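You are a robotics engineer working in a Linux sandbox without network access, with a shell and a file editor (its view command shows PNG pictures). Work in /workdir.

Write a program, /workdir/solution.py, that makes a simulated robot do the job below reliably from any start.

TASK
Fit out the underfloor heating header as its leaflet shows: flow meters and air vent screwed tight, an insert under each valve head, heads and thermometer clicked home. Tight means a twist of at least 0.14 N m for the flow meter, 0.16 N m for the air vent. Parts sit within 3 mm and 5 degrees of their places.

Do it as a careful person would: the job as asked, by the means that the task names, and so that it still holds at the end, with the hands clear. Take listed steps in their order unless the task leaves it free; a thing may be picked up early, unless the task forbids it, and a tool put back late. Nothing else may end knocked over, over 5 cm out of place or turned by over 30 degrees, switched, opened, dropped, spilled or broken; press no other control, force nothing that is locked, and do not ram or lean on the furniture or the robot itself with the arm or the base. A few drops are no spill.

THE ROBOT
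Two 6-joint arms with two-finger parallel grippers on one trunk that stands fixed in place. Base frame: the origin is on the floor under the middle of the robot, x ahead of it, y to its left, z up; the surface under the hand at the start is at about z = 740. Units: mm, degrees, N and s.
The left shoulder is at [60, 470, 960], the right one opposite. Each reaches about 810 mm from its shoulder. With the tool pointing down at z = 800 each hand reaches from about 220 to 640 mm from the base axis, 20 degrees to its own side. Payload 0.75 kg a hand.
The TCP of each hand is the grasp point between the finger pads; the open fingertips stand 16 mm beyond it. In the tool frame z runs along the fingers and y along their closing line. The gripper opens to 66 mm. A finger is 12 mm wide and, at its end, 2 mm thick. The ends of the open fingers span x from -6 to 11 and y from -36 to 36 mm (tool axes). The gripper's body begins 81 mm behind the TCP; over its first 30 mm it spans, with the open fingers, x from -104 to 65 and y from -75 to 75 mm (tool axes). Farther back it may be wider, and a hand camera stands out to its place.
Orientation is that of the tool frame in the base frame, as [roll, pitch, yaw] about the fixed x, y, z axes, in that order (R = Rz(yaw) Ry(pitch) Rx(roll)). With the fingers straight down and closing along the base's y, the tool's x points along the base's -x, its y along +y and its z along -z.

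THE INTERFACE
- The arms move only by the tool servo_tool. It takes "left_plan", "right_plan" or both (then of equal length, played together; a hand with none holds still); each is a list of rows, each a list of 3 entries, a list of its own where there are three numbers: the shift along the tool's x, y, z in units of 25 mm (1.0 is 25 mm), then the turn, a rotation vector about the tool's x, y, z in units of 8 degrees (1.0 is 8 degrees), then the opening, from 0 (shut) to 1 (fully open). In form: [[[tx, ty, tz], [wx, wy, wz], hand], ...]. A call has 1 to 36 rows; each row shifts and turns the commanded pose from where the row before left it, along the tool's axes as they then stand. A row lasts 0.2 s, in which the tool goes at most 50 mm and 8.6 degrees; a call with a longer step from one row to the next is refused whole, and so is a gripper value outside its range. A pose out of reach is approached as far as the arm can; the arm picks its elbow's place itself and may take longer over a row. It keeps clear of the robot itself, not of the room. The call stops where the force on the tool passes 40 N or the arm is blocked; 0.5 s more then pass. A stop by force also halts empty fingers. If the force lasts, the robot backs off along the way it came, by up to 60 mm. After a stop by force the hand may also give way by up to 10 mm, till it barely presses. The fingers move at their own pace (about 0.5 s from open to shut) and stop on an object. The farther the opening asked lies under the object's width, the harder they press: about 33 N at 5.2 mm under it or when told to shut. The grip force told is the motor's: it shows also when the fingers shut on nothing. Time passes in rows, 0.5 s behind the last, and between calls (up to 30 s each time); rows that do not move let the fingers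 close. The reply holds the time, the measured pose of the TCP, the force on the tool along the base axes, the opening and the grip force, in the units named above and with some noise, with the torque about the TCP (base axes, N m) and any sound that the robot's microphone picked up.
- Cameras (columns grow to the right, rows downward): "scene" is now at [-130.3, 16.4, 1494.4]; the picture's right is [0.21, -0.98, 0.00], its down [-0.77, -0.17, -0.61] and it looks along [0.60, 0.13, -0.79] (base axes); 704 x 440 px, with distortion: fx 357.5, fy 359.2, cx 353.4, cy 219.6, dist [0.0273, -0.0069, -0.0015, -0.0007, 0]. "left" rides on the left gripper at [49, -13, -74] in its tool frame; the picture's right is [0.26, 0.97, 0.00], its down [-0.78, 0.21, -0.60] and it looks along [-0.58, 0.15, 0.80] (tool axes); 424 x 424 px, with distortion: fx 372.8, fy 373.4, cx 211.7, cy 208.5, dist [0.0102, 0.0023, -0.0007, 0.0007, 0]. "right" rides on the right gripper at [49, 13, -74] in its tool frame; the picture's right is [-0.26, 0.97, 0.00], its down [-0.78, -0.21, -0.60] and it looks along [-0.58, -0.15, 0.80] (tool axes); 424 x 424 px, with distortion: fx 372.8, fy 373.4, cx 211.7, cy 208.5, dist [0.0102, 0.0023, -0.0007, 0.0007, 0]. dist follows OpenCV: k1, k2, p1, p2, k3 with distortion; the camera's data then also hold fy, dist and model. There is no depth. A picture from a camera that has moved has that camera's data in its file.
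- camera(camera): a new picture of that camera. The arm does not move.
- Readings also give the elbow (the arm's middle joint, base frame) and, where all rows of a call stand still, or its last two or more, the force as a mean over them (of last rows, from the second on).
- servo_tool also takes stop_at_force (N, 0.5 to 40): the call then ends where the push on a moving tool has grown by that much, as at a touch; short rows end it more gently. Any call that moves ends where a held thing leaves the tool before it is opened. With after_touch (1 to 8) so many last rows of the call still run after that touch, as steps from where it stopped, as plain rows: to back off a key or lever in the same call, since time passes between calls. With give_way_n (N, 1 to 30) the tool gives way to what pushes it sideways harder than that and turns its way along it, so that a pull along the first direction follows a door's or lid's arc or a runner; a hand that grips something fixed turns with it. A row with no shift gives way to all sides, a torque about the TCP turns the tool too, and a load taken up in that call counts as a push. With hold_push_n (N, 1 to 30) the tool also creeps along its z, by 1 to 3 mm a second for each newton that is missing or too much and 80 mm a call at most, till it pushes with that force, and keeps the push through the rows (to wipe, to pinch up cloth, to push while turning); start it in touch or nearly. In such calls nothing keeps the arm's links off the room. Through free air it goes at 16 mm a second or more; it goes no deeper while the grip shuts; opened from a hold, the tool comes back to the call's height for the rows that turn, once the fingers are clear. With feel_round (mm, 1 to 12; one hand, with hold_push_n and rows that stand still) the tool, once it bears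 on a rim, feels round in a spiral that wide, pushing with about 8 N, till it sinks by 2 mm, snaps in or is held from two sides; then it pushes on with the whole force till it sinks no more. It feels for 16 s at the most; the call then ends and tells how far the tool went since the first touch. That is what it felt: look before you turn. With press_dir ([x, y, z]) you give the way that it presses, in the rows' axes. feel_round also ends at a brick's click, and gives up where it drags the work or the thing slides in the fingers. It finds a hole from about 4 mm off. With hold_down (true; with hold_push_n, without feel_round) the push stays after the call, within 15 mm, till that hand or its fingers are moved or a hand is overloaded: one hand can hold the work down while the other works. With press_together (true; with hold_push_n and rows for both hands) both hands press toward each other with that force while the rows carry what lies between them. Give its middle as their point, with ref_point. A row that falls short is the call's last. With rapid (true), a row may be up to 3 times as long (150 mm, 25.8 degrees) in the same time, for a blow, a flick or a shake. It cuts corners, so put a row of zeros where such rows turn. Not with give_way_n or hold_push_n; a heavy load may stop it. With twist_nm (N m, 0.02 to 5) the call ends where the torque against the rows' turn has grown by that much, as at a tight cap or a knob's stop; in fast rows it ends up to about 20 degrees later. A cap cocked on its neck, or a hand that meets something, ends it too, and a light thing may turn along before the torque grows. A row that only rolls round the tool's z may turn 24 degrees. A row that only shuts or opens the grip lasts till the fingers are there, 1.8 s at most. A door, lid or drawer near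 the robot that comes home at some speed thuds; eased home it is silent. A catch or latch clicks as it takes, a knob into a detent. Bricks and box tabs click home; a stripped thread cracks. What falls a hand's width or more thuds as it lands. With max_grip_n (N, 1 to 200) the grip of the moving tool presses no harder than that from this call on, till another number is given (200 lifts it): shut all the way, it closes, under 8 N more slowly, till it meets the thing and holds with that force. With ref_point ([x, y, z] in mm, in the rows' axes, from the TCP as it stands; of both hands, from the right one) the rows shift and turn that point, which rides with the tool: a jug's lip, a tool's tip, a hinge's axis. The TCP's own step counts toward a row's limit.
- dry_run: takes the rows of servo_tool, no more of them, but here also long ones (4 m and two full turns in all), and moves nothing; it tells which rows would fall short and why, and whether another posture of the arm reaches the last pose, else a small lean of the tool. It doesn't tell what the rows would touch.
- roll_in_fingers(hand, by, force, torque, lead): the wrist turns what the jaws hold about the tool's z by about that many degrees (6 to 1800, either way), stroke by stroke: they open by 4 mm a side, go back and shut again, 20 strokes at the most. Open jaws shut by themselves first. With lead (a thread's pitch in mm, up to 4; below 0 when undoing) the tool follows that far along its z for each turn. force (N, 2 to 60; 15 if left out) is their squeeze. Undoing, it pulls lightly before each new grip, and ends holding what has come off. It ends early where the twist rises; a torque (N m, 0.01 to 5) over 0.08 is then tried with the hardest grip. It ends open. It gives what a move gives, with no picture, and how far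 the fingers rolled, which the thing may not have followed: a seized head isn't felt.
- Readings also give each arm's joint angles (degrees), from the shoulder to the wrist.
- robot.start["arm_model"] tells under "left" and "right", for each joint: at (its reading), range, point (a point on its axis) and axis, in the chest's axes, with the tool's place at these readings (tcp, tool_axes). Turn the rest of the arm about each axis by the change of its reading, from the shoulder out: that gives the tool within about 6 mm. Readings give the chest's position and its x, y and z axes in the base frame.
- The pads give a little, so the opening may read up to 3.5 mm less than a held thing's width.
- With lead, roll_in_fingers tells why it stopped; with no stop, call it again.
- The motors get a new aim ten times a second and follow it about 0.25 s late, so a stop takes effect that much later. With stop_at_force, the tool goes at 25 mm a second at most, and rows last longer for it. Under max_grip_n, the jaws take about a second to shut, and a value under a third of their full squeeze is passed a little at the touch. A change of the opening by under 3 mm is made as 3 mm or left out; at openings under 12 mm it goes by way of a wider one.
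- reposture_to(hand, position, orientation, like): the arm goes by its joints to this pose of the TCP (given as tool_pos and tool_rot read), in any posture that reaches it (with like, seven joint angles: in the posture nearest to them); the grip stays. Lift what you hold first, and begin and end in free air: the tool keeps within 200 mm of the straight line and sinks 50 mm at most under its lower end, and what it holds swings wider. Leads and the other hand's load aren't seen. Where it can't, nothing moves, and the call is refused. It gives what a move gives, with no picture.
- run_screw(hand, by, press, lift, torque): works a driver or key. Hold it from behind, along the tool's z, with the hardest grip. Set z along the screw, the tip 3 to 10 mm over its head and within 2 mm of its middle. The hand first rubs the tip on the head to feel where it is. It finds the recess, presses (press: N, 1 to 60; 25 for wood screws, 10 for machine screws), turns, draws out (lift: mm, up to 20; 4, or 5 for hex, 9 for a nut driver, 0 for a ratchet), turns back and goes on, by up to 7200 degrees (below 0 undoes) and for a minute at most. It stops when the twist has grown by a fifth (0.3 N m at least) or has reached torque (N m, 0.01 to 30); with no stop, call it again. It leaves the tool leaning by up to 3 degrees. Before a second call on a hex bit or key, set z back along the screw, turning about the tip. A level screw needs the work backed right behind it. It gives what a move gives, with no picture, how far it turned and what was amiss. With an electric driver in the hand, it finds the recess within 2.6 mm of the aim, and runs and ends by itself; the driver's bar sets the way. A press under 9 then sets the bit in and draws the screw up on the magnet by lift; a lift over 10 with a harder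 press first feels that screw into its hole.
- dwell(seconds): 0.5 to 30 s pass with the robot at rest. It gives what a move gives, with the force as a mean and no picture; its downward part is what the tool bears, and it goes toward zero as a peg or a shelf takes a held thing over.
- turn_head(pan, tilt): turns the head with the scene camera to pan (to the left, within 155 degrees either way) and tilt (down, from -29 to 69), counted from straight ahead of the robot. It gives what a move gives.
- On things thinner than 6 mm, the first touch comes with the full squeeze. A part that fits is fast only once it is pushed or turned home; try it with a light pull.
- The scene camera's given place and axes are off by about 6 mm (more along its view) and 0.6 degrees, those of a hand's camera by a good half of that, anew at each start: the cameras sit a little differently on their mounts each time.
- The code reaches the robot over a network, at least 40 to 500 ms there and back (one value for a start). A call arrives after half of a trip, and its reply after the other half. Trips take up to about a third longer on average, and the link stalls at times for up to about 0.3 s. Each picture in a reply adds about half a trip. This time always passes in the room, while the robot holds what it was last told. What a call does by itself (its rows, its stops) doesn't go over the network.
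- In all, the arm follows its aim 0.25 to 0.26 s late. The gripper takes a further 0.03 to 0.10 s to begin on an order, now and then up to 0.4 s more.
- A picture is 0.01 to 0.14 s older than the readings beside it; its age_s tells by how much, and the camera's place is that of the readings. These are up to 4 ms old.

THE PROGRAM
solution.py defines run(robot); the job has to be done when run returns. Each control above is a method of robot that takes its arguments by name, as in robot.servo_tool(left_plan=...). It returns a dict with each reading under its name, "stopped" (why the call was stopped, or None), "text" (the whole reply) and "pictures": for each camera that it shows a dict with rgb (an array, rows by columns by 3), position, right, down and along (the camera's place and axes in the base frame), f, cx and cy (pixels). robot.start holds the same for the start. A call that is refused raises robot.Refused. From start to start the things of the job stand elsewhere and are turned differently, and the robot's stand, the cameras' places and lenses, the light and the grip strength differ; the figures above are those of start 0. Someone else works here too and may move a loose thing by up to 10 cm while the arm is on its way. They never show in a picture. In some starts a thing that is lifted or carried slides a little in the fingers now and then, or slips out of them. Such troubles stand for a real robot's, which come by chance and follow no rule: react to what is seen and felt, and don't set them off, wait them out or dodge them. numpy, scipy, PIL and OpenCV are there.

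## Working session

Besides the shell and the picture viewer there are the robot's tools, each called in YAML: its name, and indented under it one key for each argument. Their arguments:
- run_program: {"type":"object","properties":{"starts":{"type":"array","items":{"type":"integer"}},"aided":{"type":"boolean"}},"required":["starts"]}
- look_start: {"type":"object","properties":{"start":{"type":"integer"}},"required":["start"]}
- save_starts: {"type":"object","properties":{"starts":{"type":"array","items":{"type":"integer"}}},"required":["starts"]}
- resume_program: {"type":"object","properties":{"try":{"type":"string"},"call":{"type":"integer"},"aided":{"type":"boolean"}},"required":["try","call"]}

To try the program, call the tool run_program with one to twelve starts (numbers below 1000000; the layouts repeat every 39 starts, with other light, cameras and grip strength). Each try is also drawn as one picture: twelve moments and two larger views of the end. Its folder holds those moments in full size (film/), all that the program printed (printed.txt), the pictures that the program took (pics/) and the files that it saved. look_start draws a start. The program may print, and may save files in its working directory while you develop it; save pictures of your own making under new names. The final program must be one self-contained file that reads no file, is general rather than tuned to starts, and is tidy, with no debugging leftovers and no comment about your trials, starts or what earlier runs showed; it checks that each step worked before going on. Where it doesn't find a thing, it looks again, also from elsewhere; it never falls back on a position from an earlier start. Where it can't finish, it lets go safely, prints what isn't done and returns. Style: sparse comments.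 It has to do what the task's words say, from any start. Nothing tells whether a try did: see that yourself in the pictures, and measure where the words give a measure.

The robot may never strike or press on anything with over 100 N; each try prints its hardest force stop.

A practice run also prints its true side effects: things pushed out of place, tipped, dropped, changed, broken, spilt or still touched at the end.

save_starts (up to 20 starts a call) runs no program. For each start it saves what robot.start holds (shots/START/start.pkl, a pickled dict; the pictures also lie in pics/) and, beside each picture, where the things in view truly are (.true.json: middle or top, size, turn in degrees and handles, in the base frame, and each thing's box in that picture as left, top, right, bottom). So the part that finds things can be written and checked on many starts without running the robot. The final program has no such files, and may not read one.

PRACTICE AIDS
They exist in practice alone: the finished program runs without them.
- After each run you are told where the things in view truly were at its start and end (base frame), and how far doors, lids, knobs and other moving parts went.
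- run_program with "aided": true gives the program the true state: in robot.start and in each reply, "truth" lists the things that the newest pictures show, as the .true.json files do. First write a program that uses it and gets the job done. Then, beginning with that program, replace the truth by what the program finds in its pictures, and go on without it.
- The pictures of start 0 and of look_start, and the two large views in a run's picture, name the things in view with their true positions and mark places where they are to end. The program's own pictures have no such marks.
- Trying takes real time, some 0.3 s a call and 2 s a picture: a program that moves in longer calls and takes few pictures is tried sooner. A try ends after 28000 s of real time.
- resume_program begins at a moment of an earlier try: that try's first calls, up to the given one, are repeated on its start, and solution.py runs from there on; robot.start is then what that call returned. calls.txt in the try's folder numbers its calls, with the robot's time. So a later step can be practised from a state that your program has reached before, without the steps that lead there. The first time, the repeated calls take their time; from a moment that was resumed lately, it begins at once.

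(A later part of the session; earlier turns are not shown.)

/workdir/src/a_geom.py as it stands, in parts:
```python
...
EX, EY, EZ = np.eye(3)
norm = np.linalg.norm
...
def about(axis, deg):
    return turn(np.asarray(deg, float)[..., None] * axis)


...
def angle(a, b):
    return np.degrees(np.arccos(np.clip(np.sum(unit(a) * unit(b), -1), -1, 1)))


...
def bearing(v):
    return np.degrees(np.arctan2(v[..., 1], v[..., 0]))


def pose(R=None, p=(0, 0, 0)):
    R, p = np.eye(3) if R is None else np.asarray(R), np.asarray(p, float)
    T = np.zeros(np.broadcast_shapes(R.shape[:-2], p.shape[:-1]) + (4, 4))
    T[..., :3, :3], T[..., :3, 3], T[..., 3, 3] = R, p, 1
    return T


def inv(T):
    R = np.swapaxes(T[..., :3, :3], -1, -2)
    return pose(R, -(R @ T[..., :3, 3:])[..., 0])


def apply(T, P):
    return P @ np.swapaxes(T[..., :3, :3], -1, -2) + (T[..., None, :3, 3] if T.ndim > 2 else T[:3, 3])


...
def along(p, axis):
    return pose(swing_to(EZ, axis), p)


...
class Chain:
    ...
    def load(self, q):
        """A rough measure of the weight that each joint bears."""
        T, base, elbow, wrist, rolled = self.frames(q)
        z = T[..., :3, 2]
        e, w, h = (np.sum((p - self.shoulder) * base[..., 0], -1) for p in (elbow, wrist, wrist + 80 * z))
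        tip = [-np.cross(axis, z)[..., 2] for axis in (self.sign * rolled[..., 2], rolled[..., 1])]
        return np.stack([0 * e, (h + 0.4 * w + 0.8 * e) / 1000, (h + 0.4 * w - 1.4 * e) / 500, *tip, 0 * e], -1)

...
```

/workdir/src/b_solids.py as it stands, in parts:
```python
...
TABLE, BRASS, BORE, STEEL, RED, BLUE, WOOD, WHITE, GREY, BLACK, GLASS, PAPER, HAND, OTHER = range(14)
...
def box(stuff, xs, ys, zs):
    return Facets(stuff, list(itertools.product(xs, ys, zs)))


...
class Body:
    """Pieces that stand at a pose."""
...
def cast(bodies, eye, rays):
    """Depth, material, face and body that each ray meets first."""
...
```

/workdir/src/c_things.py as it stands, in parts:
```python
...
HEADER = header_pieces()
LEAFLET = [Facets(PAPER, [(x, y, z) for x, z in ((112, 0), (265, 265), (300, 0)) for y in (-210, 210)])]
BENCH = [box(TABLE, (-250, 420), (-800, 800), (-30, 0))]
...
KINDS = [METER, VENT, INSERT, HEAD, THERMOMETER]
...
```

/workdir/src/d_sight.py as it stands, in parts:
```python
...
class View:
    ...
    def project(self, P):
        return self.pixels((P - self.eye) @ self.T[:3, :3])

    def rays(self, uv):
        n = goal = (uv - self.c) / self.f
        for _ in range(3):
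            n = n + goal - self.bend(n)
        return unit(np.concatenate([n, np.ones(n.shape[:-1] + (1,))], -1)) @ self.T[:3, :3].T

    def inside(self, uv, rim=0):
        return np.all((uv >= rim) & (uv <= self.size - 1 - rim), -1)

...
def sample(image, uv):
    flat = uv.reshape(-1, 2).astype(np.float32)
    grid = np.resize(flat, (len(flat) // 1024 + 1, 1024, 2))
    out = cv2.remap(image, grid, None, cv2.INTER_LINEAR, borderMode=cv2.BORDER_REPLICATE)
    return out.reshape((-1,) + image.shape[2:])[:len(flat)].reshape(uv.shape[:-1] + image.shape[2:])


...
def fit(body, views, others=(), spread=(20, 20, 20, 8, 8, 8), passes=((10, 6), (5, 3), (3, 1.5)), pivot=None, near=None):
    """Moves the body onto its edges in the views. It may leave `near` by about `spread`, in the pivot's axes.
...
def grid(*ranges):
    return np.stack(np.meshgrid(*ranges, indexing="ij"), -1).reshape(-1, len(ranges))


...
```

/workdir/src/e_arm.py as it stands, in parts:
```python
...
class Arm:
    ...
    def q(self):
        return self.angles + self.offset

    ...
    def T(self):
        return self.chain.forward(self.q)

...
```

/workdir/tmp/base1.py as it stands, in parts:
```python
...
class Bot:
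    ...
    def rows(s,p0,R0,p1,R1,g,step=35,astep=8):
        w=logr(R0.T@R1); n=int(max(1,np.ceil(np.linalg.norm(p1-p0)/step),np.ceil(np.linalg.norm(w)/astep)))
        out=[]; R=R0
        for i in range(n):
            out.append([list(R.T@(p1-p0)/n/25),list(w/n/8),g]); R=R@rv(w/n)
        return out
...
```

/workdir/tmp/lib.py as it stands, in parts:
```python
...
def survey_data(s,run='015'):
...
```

View /workdir/tmp/a.png

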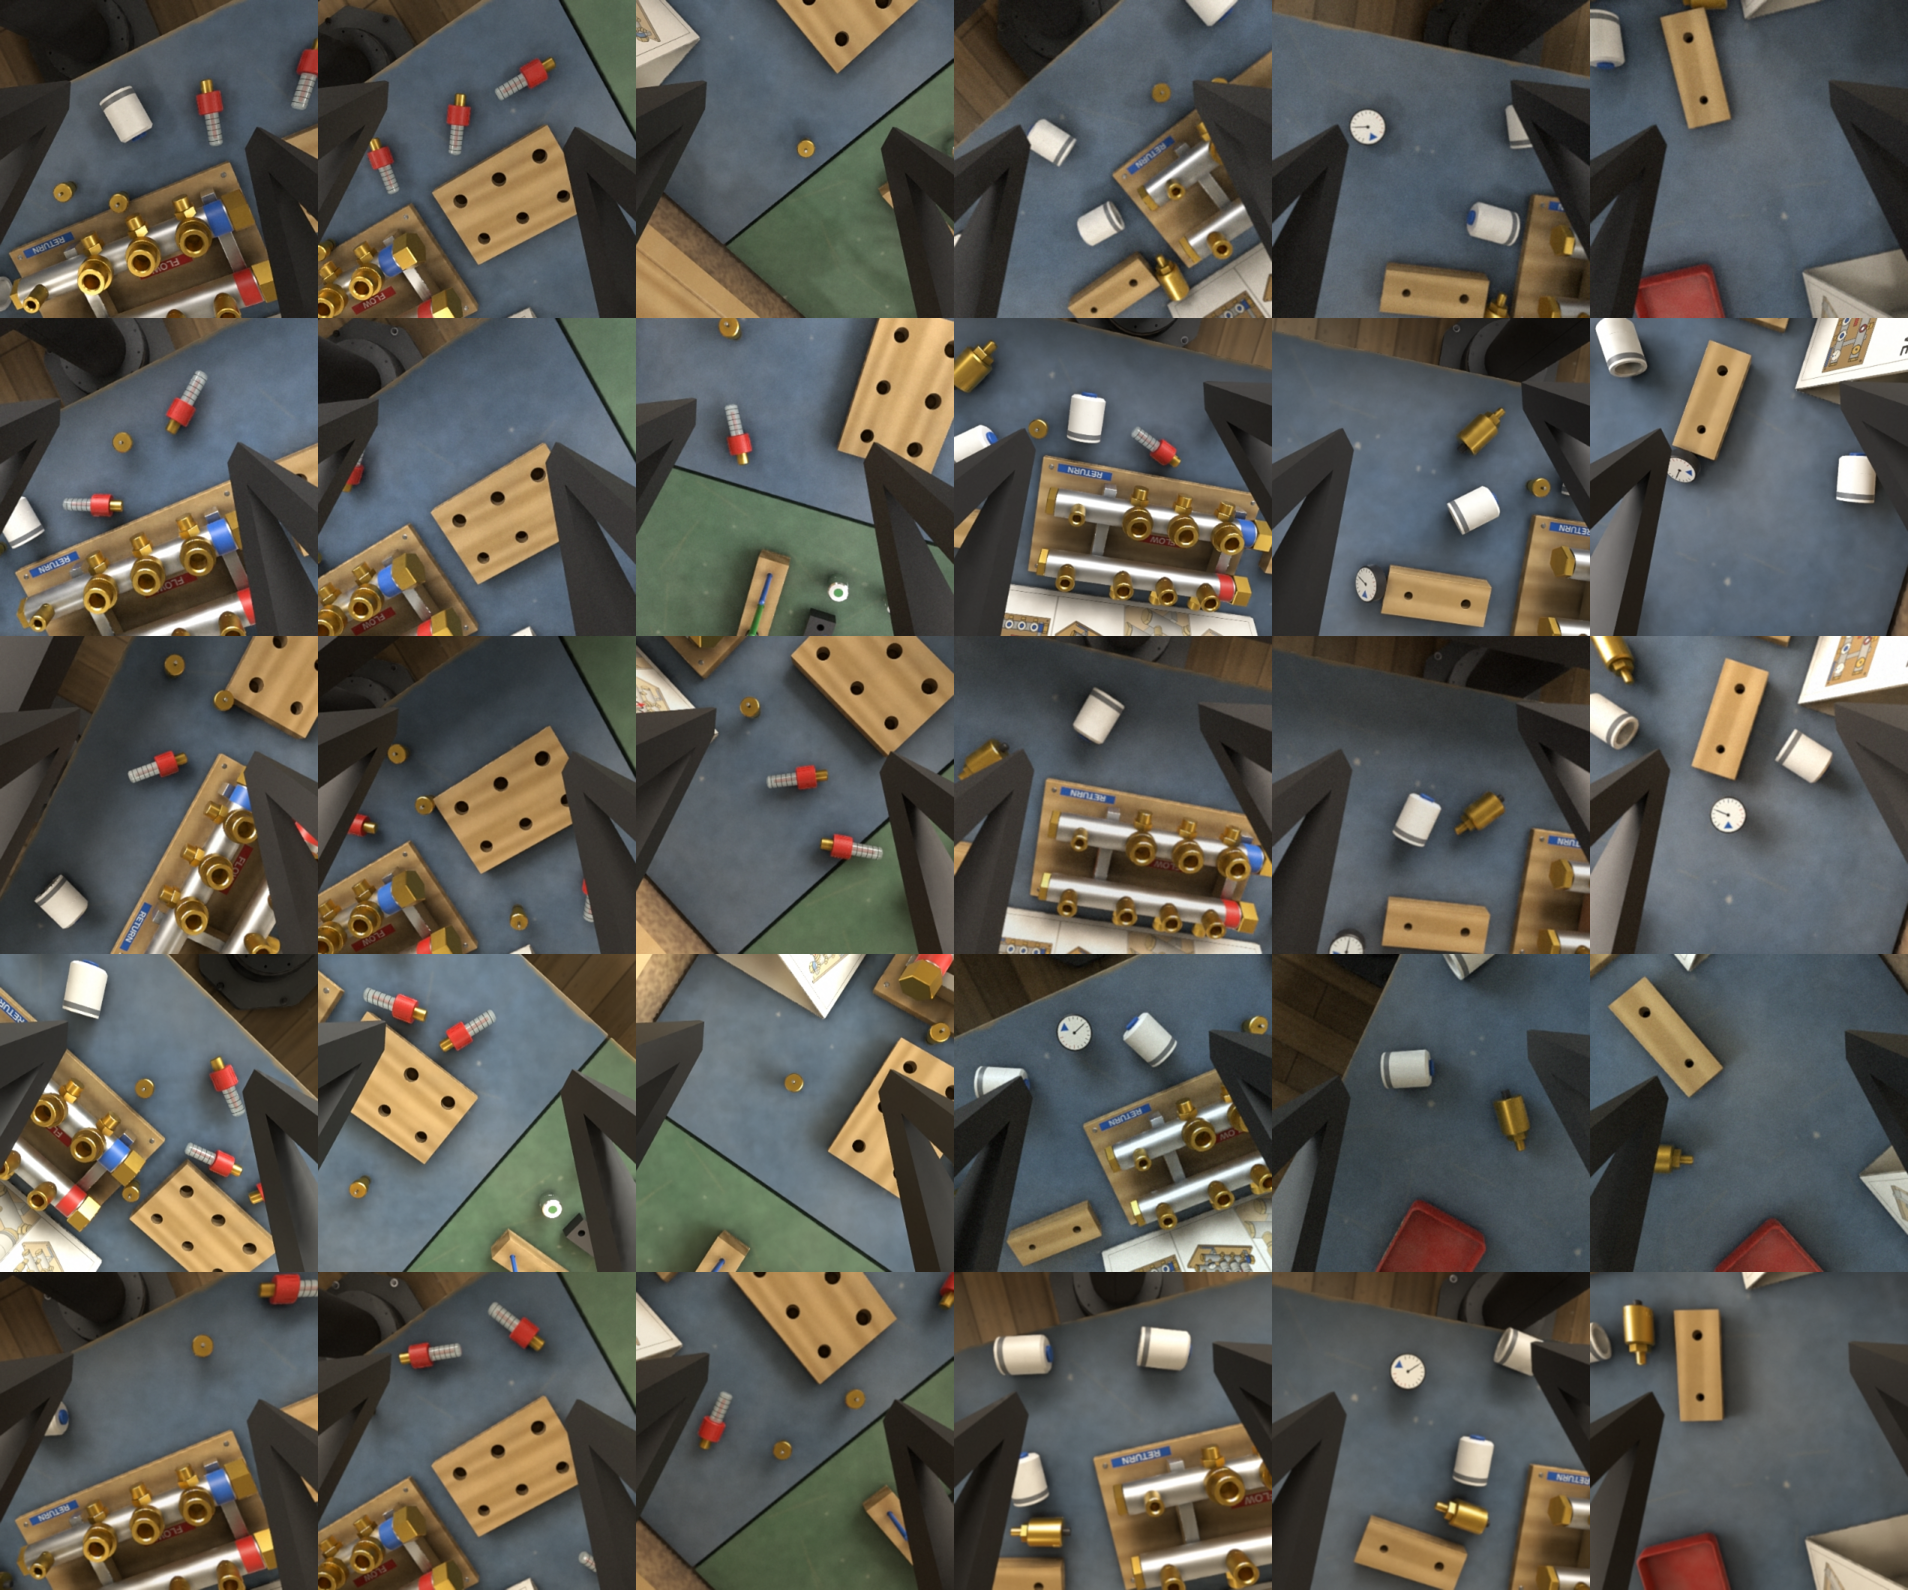

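```bash
cd /workdir && cat > tmp/gt.py <<'E'
exec(open('/workdir/tmp/lib.py').read())
S=[0,1,2,3,8,9,14,15,24,25,29,36]; out={}
for s in S[int(sys.argv[1])::2]:
    V,things,H,_,_=survey_data(s); V=[v for t,v in V if t!='scene']
    true=np.array([round((H[0,3]-12)/50)*50+12,round((H[1,3]-20)/50)*50+20,740]); M=H@inv(pose(None,true))
    world=[Body(HEADER,H),Body(LEAFLET,H),Body(BENCH,H)]; blocks=[]; parts=[]; seen=[]
    for t in things:
        c=np.array(t['centre'])
        if any(norm(c-x)<4 for x in seen): continue
        seen.append(c)
        if t['name']=='drilled block':
            a,b,h=t['size']; blocks.append((t['size'],M@pose(about(EZ,t['yaw']+90),[c[0],c[1],740]))); world.append(Body([box(WOOD,(-b/2,b/2),(-a/2,a/2),(0,h))],blocks[-1][1]))
        for k,kind in enumerate(KINDS):
            if kind.name==t['name']: parts.append([k,t,c])
    res=[]
    for k,t,c in parts:
        kind=KINDS[k]; c=apply(M,c); vs=[v for v in V if v.inside(v.project(c),10) and norm(v.eye-c)<450]; best=(0,None)
        for yaw in ([0] if t['tilt']<10 else range(0,360,30)):
            a=about(EZ,yaw)@about(EY,t['tilt'])@EZ; b=Body(kind.pieces,along(c-a*kind.length/2,a))
            ag=fit(b,vs[-3:],world,(2,2,2,8,8,.01),((8,5),(5,3),(3,1.5)),along(c,a))[0]
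            if ag>=best[0]: best=(ag,b.T)
        b.T=best[1]; ag=fit(b,vs,world,(2,2,2,5,5,.01),((5,3),(3,1.5)),b.T@pose(None,EZ*kind.length/2))[0]
        res.append((k,b.T,t)); print(s,kind.name[:8],len(vs),'%.2f'%ag,apply(b.T,EZ*kind.length/2)-c,'tilt %.0f/%d'%(angle(b.T[:3,2],EZ),t['tilt']),'yaw %.0f/%d'%(bearing(b.T[:3,2]),t['yaw']))
    pickle.dump((res,blocks,M),open(f'tmp/gt{s}.pkl','wb'))
E
export OMP_NUM_THREADS=1 OPENBLAS_NUM_THREADS=1; time (python3 tmp/gt.py 0 > tmp/gt0.txt & python3 tmp/gt.py 1 > tmp/gt1.txt; wait); head -44 tmp/gt0.txt; wc -l tmp/gt?.txt
```

```text
0 valve in 1 0.78 [2.16 0.72 0.69] tilt 3/0 yaw -125/-131
0 valve in 15 0.34 [ 5.11 -0.15  0.01] tilt 1/0 yaw 156/119
0 valve in 10 0.48 [ 5.41 -0.3  -0.37] tilt 0/0 yaw 32/-17
0 flow met 3 0.43 [ 4.21 -0.58  0.02] tilt 91/90 yaw -13/-13
0 valve he 6 0.43 [4.16 0.16 1.35] tilt 87/89 yaw -99/82
0 flow met 2 0.45 [ 3.76 -0.14  1.86] tilt 92/90 yaw -38/-38
0 valve he 5 0.57 [ 4.57  0.17 -0.41] tilt 89/89 yaw 5/-174
0 flow met 1 0.57 [ 3.73 -0.2  -0.11] tilt 94/90 yaw -92/-91
0 valve he 2 0.58 [4.67 0.35 1.12] tilt 89/89 yaw -163/18
0 air vent 5 0.31 [ 3.4  -1.26  1.39] tilt 92/90 yaw -10/-100
0 thermome 2 0.61 [ 2.   -0.38 -1.03] tilt 6/0 yaw -14/123
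2 valve in 1 0.73 [ 4.41 -1.37 -0.29] tilt 2/0 yaw 27/-95
2 valve in 1 0.55 [4.04 0.27 1.53] tilt 1/0 yaw -165/-171
2 valve in 4 0.50 [4.62 0.15 0.14] tilt 1/0 yaw 152/152
2 flow met 3 0.54 [4.2  0.14 2.68] tilt 90/90 yaw -130/-131
2 valve he 7 0.47 [5.43 0.7  0.04] tilt 89/89 yaw -111/68
2 flow met 6 0.37 [5.4  1.1  1.57] tilt 90/90 yaw 3/2
2 valve he 2 0.63 [ 3.24  0.01 -0.18] tilt 88/89 yaw 65/-116
2 flow met 14 0.48 [ 5.39  0.81 -0.25] tilt 83/83 yaw 53/-119
2 valve he 3 0.48 [4.36 0.18 0.91] tilt 88/89 yaw -150/30
2 air vent 1 0.45 [3.61 0.03 0.16] tilt 91/90 yaw 62/-119
2 thermome 2 0.53 [3.73 0.56 0.5 ] tilt 3/0 yaw -89/164
8 valve in 6 0.44 [ 4.71 -0.36 -0.13] tilt 1/0 yaw -66/120
8 valve in 5 0.42 [5.3  0.43 0.38] tilt 1/0 yaw -130/104
8 valve in 1 0.73 [ 3.48 -0.62 -0.46] tilt 3/0 yaw 16/-33
8 flow met 13 0.42 [ 4.68 -0.37  0.24] tilt 99/98 yaw 154/-122
8 valve he 2 0.67 [4.74 0.23 2.76] tilt 89/89 yaw -82/97
8 flow met 1 0.54 [ 2.96 -0.74  0.43] tilt 96/90 yaw -3/-2
8 valve he 2 0.56 [ 5.75  0.2  -0.93] tilt 90/89 yaw 162/-19
8 flow met 12 0.44 [ 5.41 -0.03  0.56] tilt 90/90 yaw 76/76
8 valve he 1 0.70 [5.61 0.2  1.6 ] tilt 89/89 yaw 26/-154
8 air vent 6 0.38 [5.49 0.28 0.17] tilt 88/90 yaw -140/40
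8 thermome 7 0.39 [ 4.79 -0.72  1.67] tilt 3/0 yaw 18/101
14 valve in 2 0.61 [5.17 0.04 0.58] tilt 1/0 yaw 135/-155
14 valve in 3 0.50 [ 4.56 -0.12  1.38] tilt 0/0 yaw -174/180
14 valve in 6 0.42 [5.4  0.23 0.1 ] tilt 0/0 yaw 87/52
14 flow met 2 0.51 [5.1  0.03 0.31] tilt 92/90 yaw -54/-54
14 valve he 1 0.63 [ 3.43 -0.7   2.02] tilt 89/89 yaw 106/-74
14 flow met 13 0.53 [5.32 0.36 0.89] tilt 80/80 yaw 26/147
14 valve he 5 0.53 [ 5.23 -0.19 -0.23] tilt 89/89 yaw -45/135
14 flow met 1 0.53 [ 4.88 -0.09 -0.47] tilt 91/90 yaw 122/122
14 valve he 1 0.69 [4.   0.72 1.2 ] tilt 89/89 yaw -153/27
14 air vent 2 0.50 [ 5.67  1.45 -0.77] tilt 92/90 yaw -108/72
14 thermome 5 0.51 [5.21 0.84 1.01] tilt 3/0 yaw -52/-161
  66 tmp/gt0.txt
  66 tmp/gt1.txt
 132 total
real	0m17.866s
user	0m33.668s
sys	0m0.326s
```

```bash
cd /workdir && sed -i 's/round((H\[0,3\]-12)\/50)\*50+12/round((H[0,3]-7)\/50)*50+7/' tmp/gt.py && export OMP_NUM_THREADS=1 OPENBLAS_NUM_THREADS=1; (python3 tmp/gt.py 0 > tmp/gt0.txt & python3 tmp/gt.py 1 > tmp/gt1.txt; wait); cat >> tmp/lib.py <<'E'
S12=[0,1,2,3,8,9,14,15,24,25,29,36]
def gt(s):
    res,blocks,M=pickle.load(open(f'/workdir/tmp/gt{s}.pkl','rb'))
    return [(KINDS[k],T) for k,T,t in res],[Body([box(WOOD,(-b/2,b/2),(-a/2,a/2),(0,h))],T) for (a,b,h),T in blocks],M
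E
cat > tmp/col.py <<'E'
exec(open('/workdir/tmp/lib.py').read())
names='TABLE BRASS BORE STEEL RED BLUE WOOD WHITE GREY BLACK GLASS PAPER HAND OTHER'.split(); D={}; tabs=[]
for s in S12:
    V,things,H,_,_=survey_data(s); P,blocks,M=gt(s); parts=[Body(k.pieces,T) for k,T in P]
    for tag,v in V:
        if tag=='scene': continue
        uv=grid(np.arange(0,424,3.),np.arange(0,424,3.)); bodies=parts+blocks+[Body(HEADER,H),Body(LEAFLET,H),Body(BENCH,H)]
        d,st,f,o=v.cast(bodies,uv); rgb=sample(v.rgb,uv); W=apply(inv(H),v.eye+np.minimum(d,1e4)[:,None]*v.rays(uv))
        tab=(st==TABLE)&(np.abs(W[:,1])<420)&(W[:,0]<250)
        if tab.sum()<100: continue
        t=np.median(rgb[tab],0); tabs.append((s,tag,tab.mean(),*t)); L=np.log(rgb+4)-np.log(t+4); F=np.c_[L.mean(1),L[:,0]-L[:,1],L[:,2]-L[:,1]]
        for m in range(13):
            sel=(st==m)&(tab if m==TABLE else (o<len(parts)) if m in(BRASS,RED,BLUE,WHITE,GREY,BLACK,GLASS) else True)
            D.setdefault(names[m],[]).append(F[sel][::1+sel.sum()//300])
        D.setdefault('MAT',[]).append(F[(st==TABLE)&(W[:,1]>445)&(W[:,1]<490)&(W[:,0]<100)][::3])
im=np.zeros((900,1600,3),np.uint8); rng=np.random.default_rng(0)
cols=dict(TABLE=(0,90,255),BRASS=(255,255,0),RED=(255,0,0),BLUE=(0,255,255),WOOD=(200,100,30),WHITE=(255,255,255),GLASS=(180,120,255),MAT=(0,255,0),BLACK=(100,100,100))
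for n,F in D.items():
    F=np.vstack(F); q=np.percentile(F,[16,50,84],axis=0); print('%6s'%n,len(F),q[1],(q[2]-q[0])/2,np.corrcoef(F.T)[[0,0,1],[1,2,2]])
    if n in cols:
        for f in F[rng.permutation(len(F))[:3000]]:
            cv2.circle(im,(int(200+f[1]*300),int(200-f[2]*300)),0,cols[n],-1); cv2.circle(im,(int(1200+f[0]*200),int(200-f[2]*300)),0,cols[n],-1)
cv2.imwrite('tmp/a.png',im[...,::-1]); T=np.array([t[2:] for t in tabs]); print(len(T),np.percentile(T,[0,5,50,95,100],axis=0)); L=np.log(T[:,1:]+4); print(np.percentile(np.c_[L[:,0]-L[:,1],L[:,2]-L[:,1]],[0,5,50,95,100],axis=0))
E
python3 tmp/col.py
```

```text
 TABLE 69328 [0. 0. 0.] [0.17 0.03 0.03] [-0.3   0.32 -0.81]
 BRASS 29151 [-0.2   0.34 -0.87] [0.39 0.1  0.27] [-0.15  0.18 -0.73]
  BORE 29119 [-1.33  0.66 -1.56] [0.43 0.18 0.44] [-0.79  0.52 -0.61]
 STEEL 56406 [ 0.2   0.18 -0.21] [0.48 0.09 0.14] [-0.68  0.68 -0.81]
   RED 19499 [-0.25  1.19 -0.25] [0.35 0.23 0.09] [-0.43  0.43 -0.34]
  BLUE 1775 [-0.27 -0.24  0.38] [0.36 0.21 0.16] [ 0.45 -0.45 -0.94]
  WOOD 67054 [ 0.02  0.33 -0.49] [0.43 0.03 0.05] [-0.42  0.34 -0.8 ]
 WHITE 31064 [ 0.72  0.14 -0.15] [0.3  0.03 0.04] [-0.23  0.25 -0.87]
  GREY 9975 [ 0.13  0.14 -0.15] [0.35 0.03 0.05] [-0.42  0.52 -0.89]
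 BLACK 5778 [-0.46  0.13 -0.14] [0.58 0.08 0.12] [-0.11  0.34 -0.6 ]
 GLASS 13249 [ 0.35  0.13 -0.14] [0.18 0.09 0.03] [-0.39  0.17 -0.41]
 PAPER 55499 [ 0.6   0.16 -0.18] [0.45 0.05 0.08] [-0.02  0.1  -0.76]
  HAND 69580 [-0.8   0.17 -0.18] [0.39 0.05 0.07] [-0.26  0.18 -0.65]
   MAT 8076 [-0.01 -0.05 -0.34] [0.07 0.02 0.02] [-0.33  0.56 -0.48]
240 [[  0.01  56.16  62.41  63.25]
 [  0.08  64.37  71.38  76.72]
 [  0.24  82.66  92.56  99.94]
 [  0.44 102.05 115.49 128.76]
 [  0.46 126.56 135.25 144.5 ]]
[[-0.23 -0.01]
 [-0.18  0.01]
 [-0.1   0.08]
 [-0.04  0.14]
 [ 0.03  0.2 ]]
```

View /workdir/tmp/a.png

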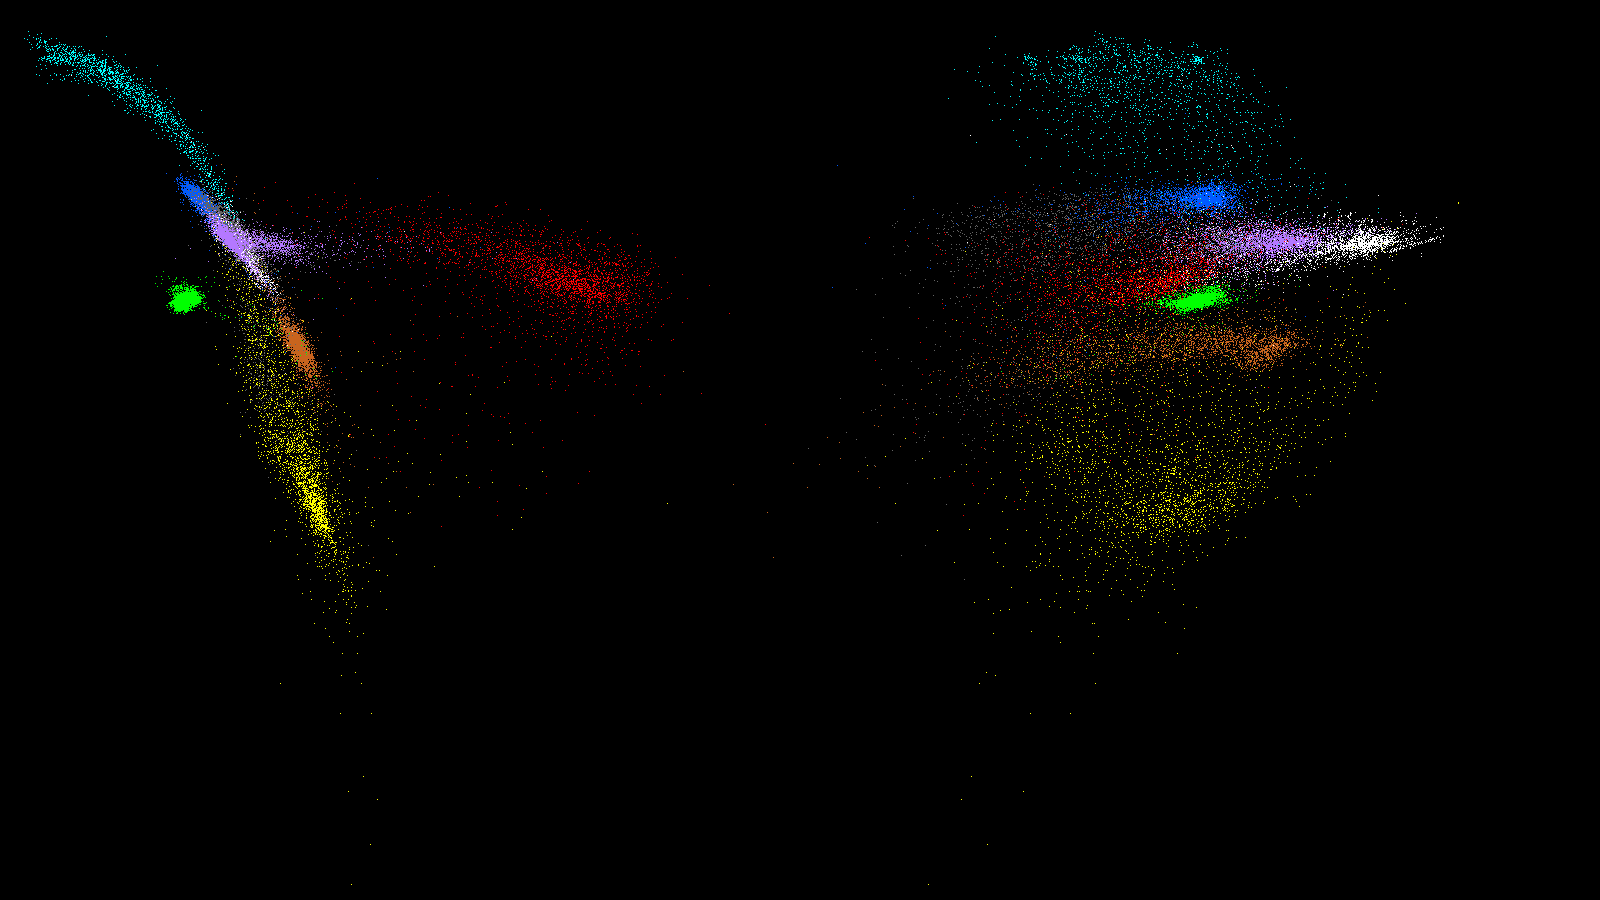

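```bash
cd /workdir && cat > tmp/col2.py <<'E'
exec(open('/workdir/tmp/lib.py').read())
for s in (0,9,15):
    V,things,H,_,_=survey_data(s); P,blocks,M=gt(s); parts=[Body(k.pieces,T) for k,T in P]; rows=[]
    for tag,v in V:
        uv=grid(np.arange(0,v.size[0],4.),np.arange(0,v.size[1],4.)); bodies=parts+blocks+[Body(HEADER,H),Body(LEAFLET,H),Body(BENCH,H)]
        d,st,f,o=v.cast(bodies,uv); rgb=sample(v.rgb,uv); W=apply(inv(H),v.eye+np.minimum(d,1e4)[:,None]*v.rays(uv))
        tab=(st==TABLE)&(np.abs(W[:,1])<420)&(W[:,0]<250); L=np.log(np.median(rgb[tab],0)+4); L2=np.log(np.median(rgb[st==HAND],0)+4) if tag!='scene' else L
        rows.append([L.mean(),L[0]-L[1],L[2]-L[1],L2.mean(),L2[0]-L2[1],L2[2]-L2[1],np.log(rgb.mean()),np.log(np.median(rgb))])
    print(np.array(rows).T)
E
python3 tmp/col2.py
```

```text
[[ 4.46  4.48  4.42  4.34  4.44  4.51  4.42  4.49  4.54  4.63  4.57  4.4   4.48  4.39  4.48  4.55  4.52  4.61  4.55  4.57  4.74]
 [-0.11 -0.08 -0.12 -0.13 -0.07 -0.12 -0.11 -0.12 -0.13 -0.11 -0.13 -0.12 -0.1  -0.12 -0.13 -0.1  -0.12 -0.11 -0.13 -0.12 -0.14]
 [ 0.09  0.06  0.09  0.1   0.04  0.09  0.09  0.09  0.1   0.09  0.1   0.1   0.08  0.08  0.11  0.08  0.1   0.09  0.09  0.08  0.1 ]
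 [ 3.94  3.79  3.52  3.81  3.88  3.81  3.42  3.69  3.77  3.72  3.8   3.65  3.72  3.48  3.81  3.76  3.51  3.93  3.56  3.64  4.74]
 [ 0.06  0.08  0.08  0.05  0.07  0.07  0.06  0.06  0.06  0.04  0.07  0.05  0.06  0.05  0.05  0.06  0.06  0.03  0.03  0.04 -0.14]
 [-0.12 -0.1  -0.13 -0.09 -0.1  -0.11 -0.12 -0.09 -0.09 -0.1  -0.09 -0.07 -0.08 -0.09 -0.08 -0.11 -0.12 -0.05 -0.05 -0.02  0.1 ]
 [ 4.62  4.39  4.56  4.53  4.45  4.53  4.51  4.31  4.4   4.51  4.65  4.38  4.35  4.68  4.56  4.4   4.45  4.47  4.32  4.42  4.66]
 [ 4.49  4.31  4.46  4.39  4.32  4.44  4.42  4.3   4.41  4.52  4.57  4.31  4.32  4.56  4.43  4.39  4.42  4.47  4.4   4.46  4.54]]
[[ 4.2   4.27  4.5   4.26  4.37  4.67  4.44  4.23  4.32  4.61  4.32  4.52  4.49  4.47  4.55  4.19  4.26  4.31  4.41  4.72  4.51]
 [-0.11 -0.11 -0.07 -0.04 -0.09 -0.09 -0.08 -0.05 -0.09 -0.09 -0.08 -0.11 -0.06 -0.09 -0.09 -0.01 -0.08 -0.04 -0.09 -0.07 -0.12]
 [ 0.08  0.08  0.05  0.01  0.07  0.06  0.06  0.04  0.07  0.07  0.07  0.07  0.05  0.07  0.07  0.01  0.05  0.02  0.07  0.06  0.08]
 [ 3.78  3.59  3.87  3.79  3.07  3.71  3.46  4.09  4.03  3.85  3.79  3.41  4.15  3.34  3.76  3.78  3.11  4.05  3.94  4.24  4.51]
 [ 0.07  0.1   0.09  0.08  0.12  0.13  0.12  0.07  0.06  0.06  0.1   0.12  0.08  0.11  0.09  0.1   0.13  0.07  0.06  0.07 -0.12]
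 [-0.1  -0.16 -0.16 -0.14 -0.19 -0.17 -0.19 -0.09 -0.08 -0.08 -0.12 -0.13 -0.1  -0.14 -0.13 -0.15 -0.14 -0.08 -0.07 -0.07  0.08]
 [ 4.65  4.53  4.38  4.29  4.54  4.73  4.51  4.38  4.3   4.5   4.52  4.75  4.44  4.6   4.69  4.37  4.54  4.45  4.27  4.72  4.66]
 [ 4.44  4.31  4.25  4.17  4.37  4.64  4.39  4.21  4.2   4.52  4.32  4.68  4.38  4.45  4.56  4.13  4.33  4.28  4.18  4.68  4.39]]
[[ 4.34  4.69  4.69  4.66  4.74  4.56  4.63  4.76  4.84  4.81  4.26  4.6   4.42  4.3   4.57  4.53  4.59  4.51  4.41  4.55  4.64]
 [-0.14 -0.12 -0.11 -0.12 -0.12 -0.13 -0.11 -0.13 -0.13 -0.12 -0.19 -0.19 -0.17 -0.19 -0.16 -0.18 -0.17 -0.17 -0.17 -0.14 -0.1 ]
 [ 0.07  0.07  0.06  0.06  0.06  0.07  0.06  0.07  0.08  0.07  0.11  0.12  0.09  0.11  0.1   0.11  0.09  0.1   0.08  0.08  0.06]
 [ 3.85  3.89  3.75  3.66  3.7   3.78  3.75  3.97  4.01  4.07  3.57  3.63  3.74  3.73  3.4   3.61  3.65  3.62  3.85  3.54  4.64]
 [ 0.03  0.09  0.11  0.06  0.06  0.09  0.09  0.04  0.03  0.04 -0.01 -0.01 -0.01 -0.02  0.02  0.02  0.01 -0.01 -0.05 -0.01 -0.1 ]
 [-0.08 -0.18 -0.19 -0.1  -0.11 -0.16 -0.13 -0.09 -0.08 -0.09 -0.06 -0.07 -0.06 -0.05 -0.13 -0.12 -0.11 -0.07 -0.02 -0.06  0.06]
 [ 4.7   4.48  4.44  4.76  4.82  4.67  4.83  4.65  4.69  4.66  4.66  4.76  4.72  4.53  4.54  4.39  4.65  4.47  4.19  4.39  4.38]
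 [ 4.45  4.48  4.42  4.64  4.73  4.53  4.7   4.63  4.72  4.67  4.48  4.62  4.59  4.32  4.46  4.36  4.55  4.4   4.23  4.42  4.04]]
```

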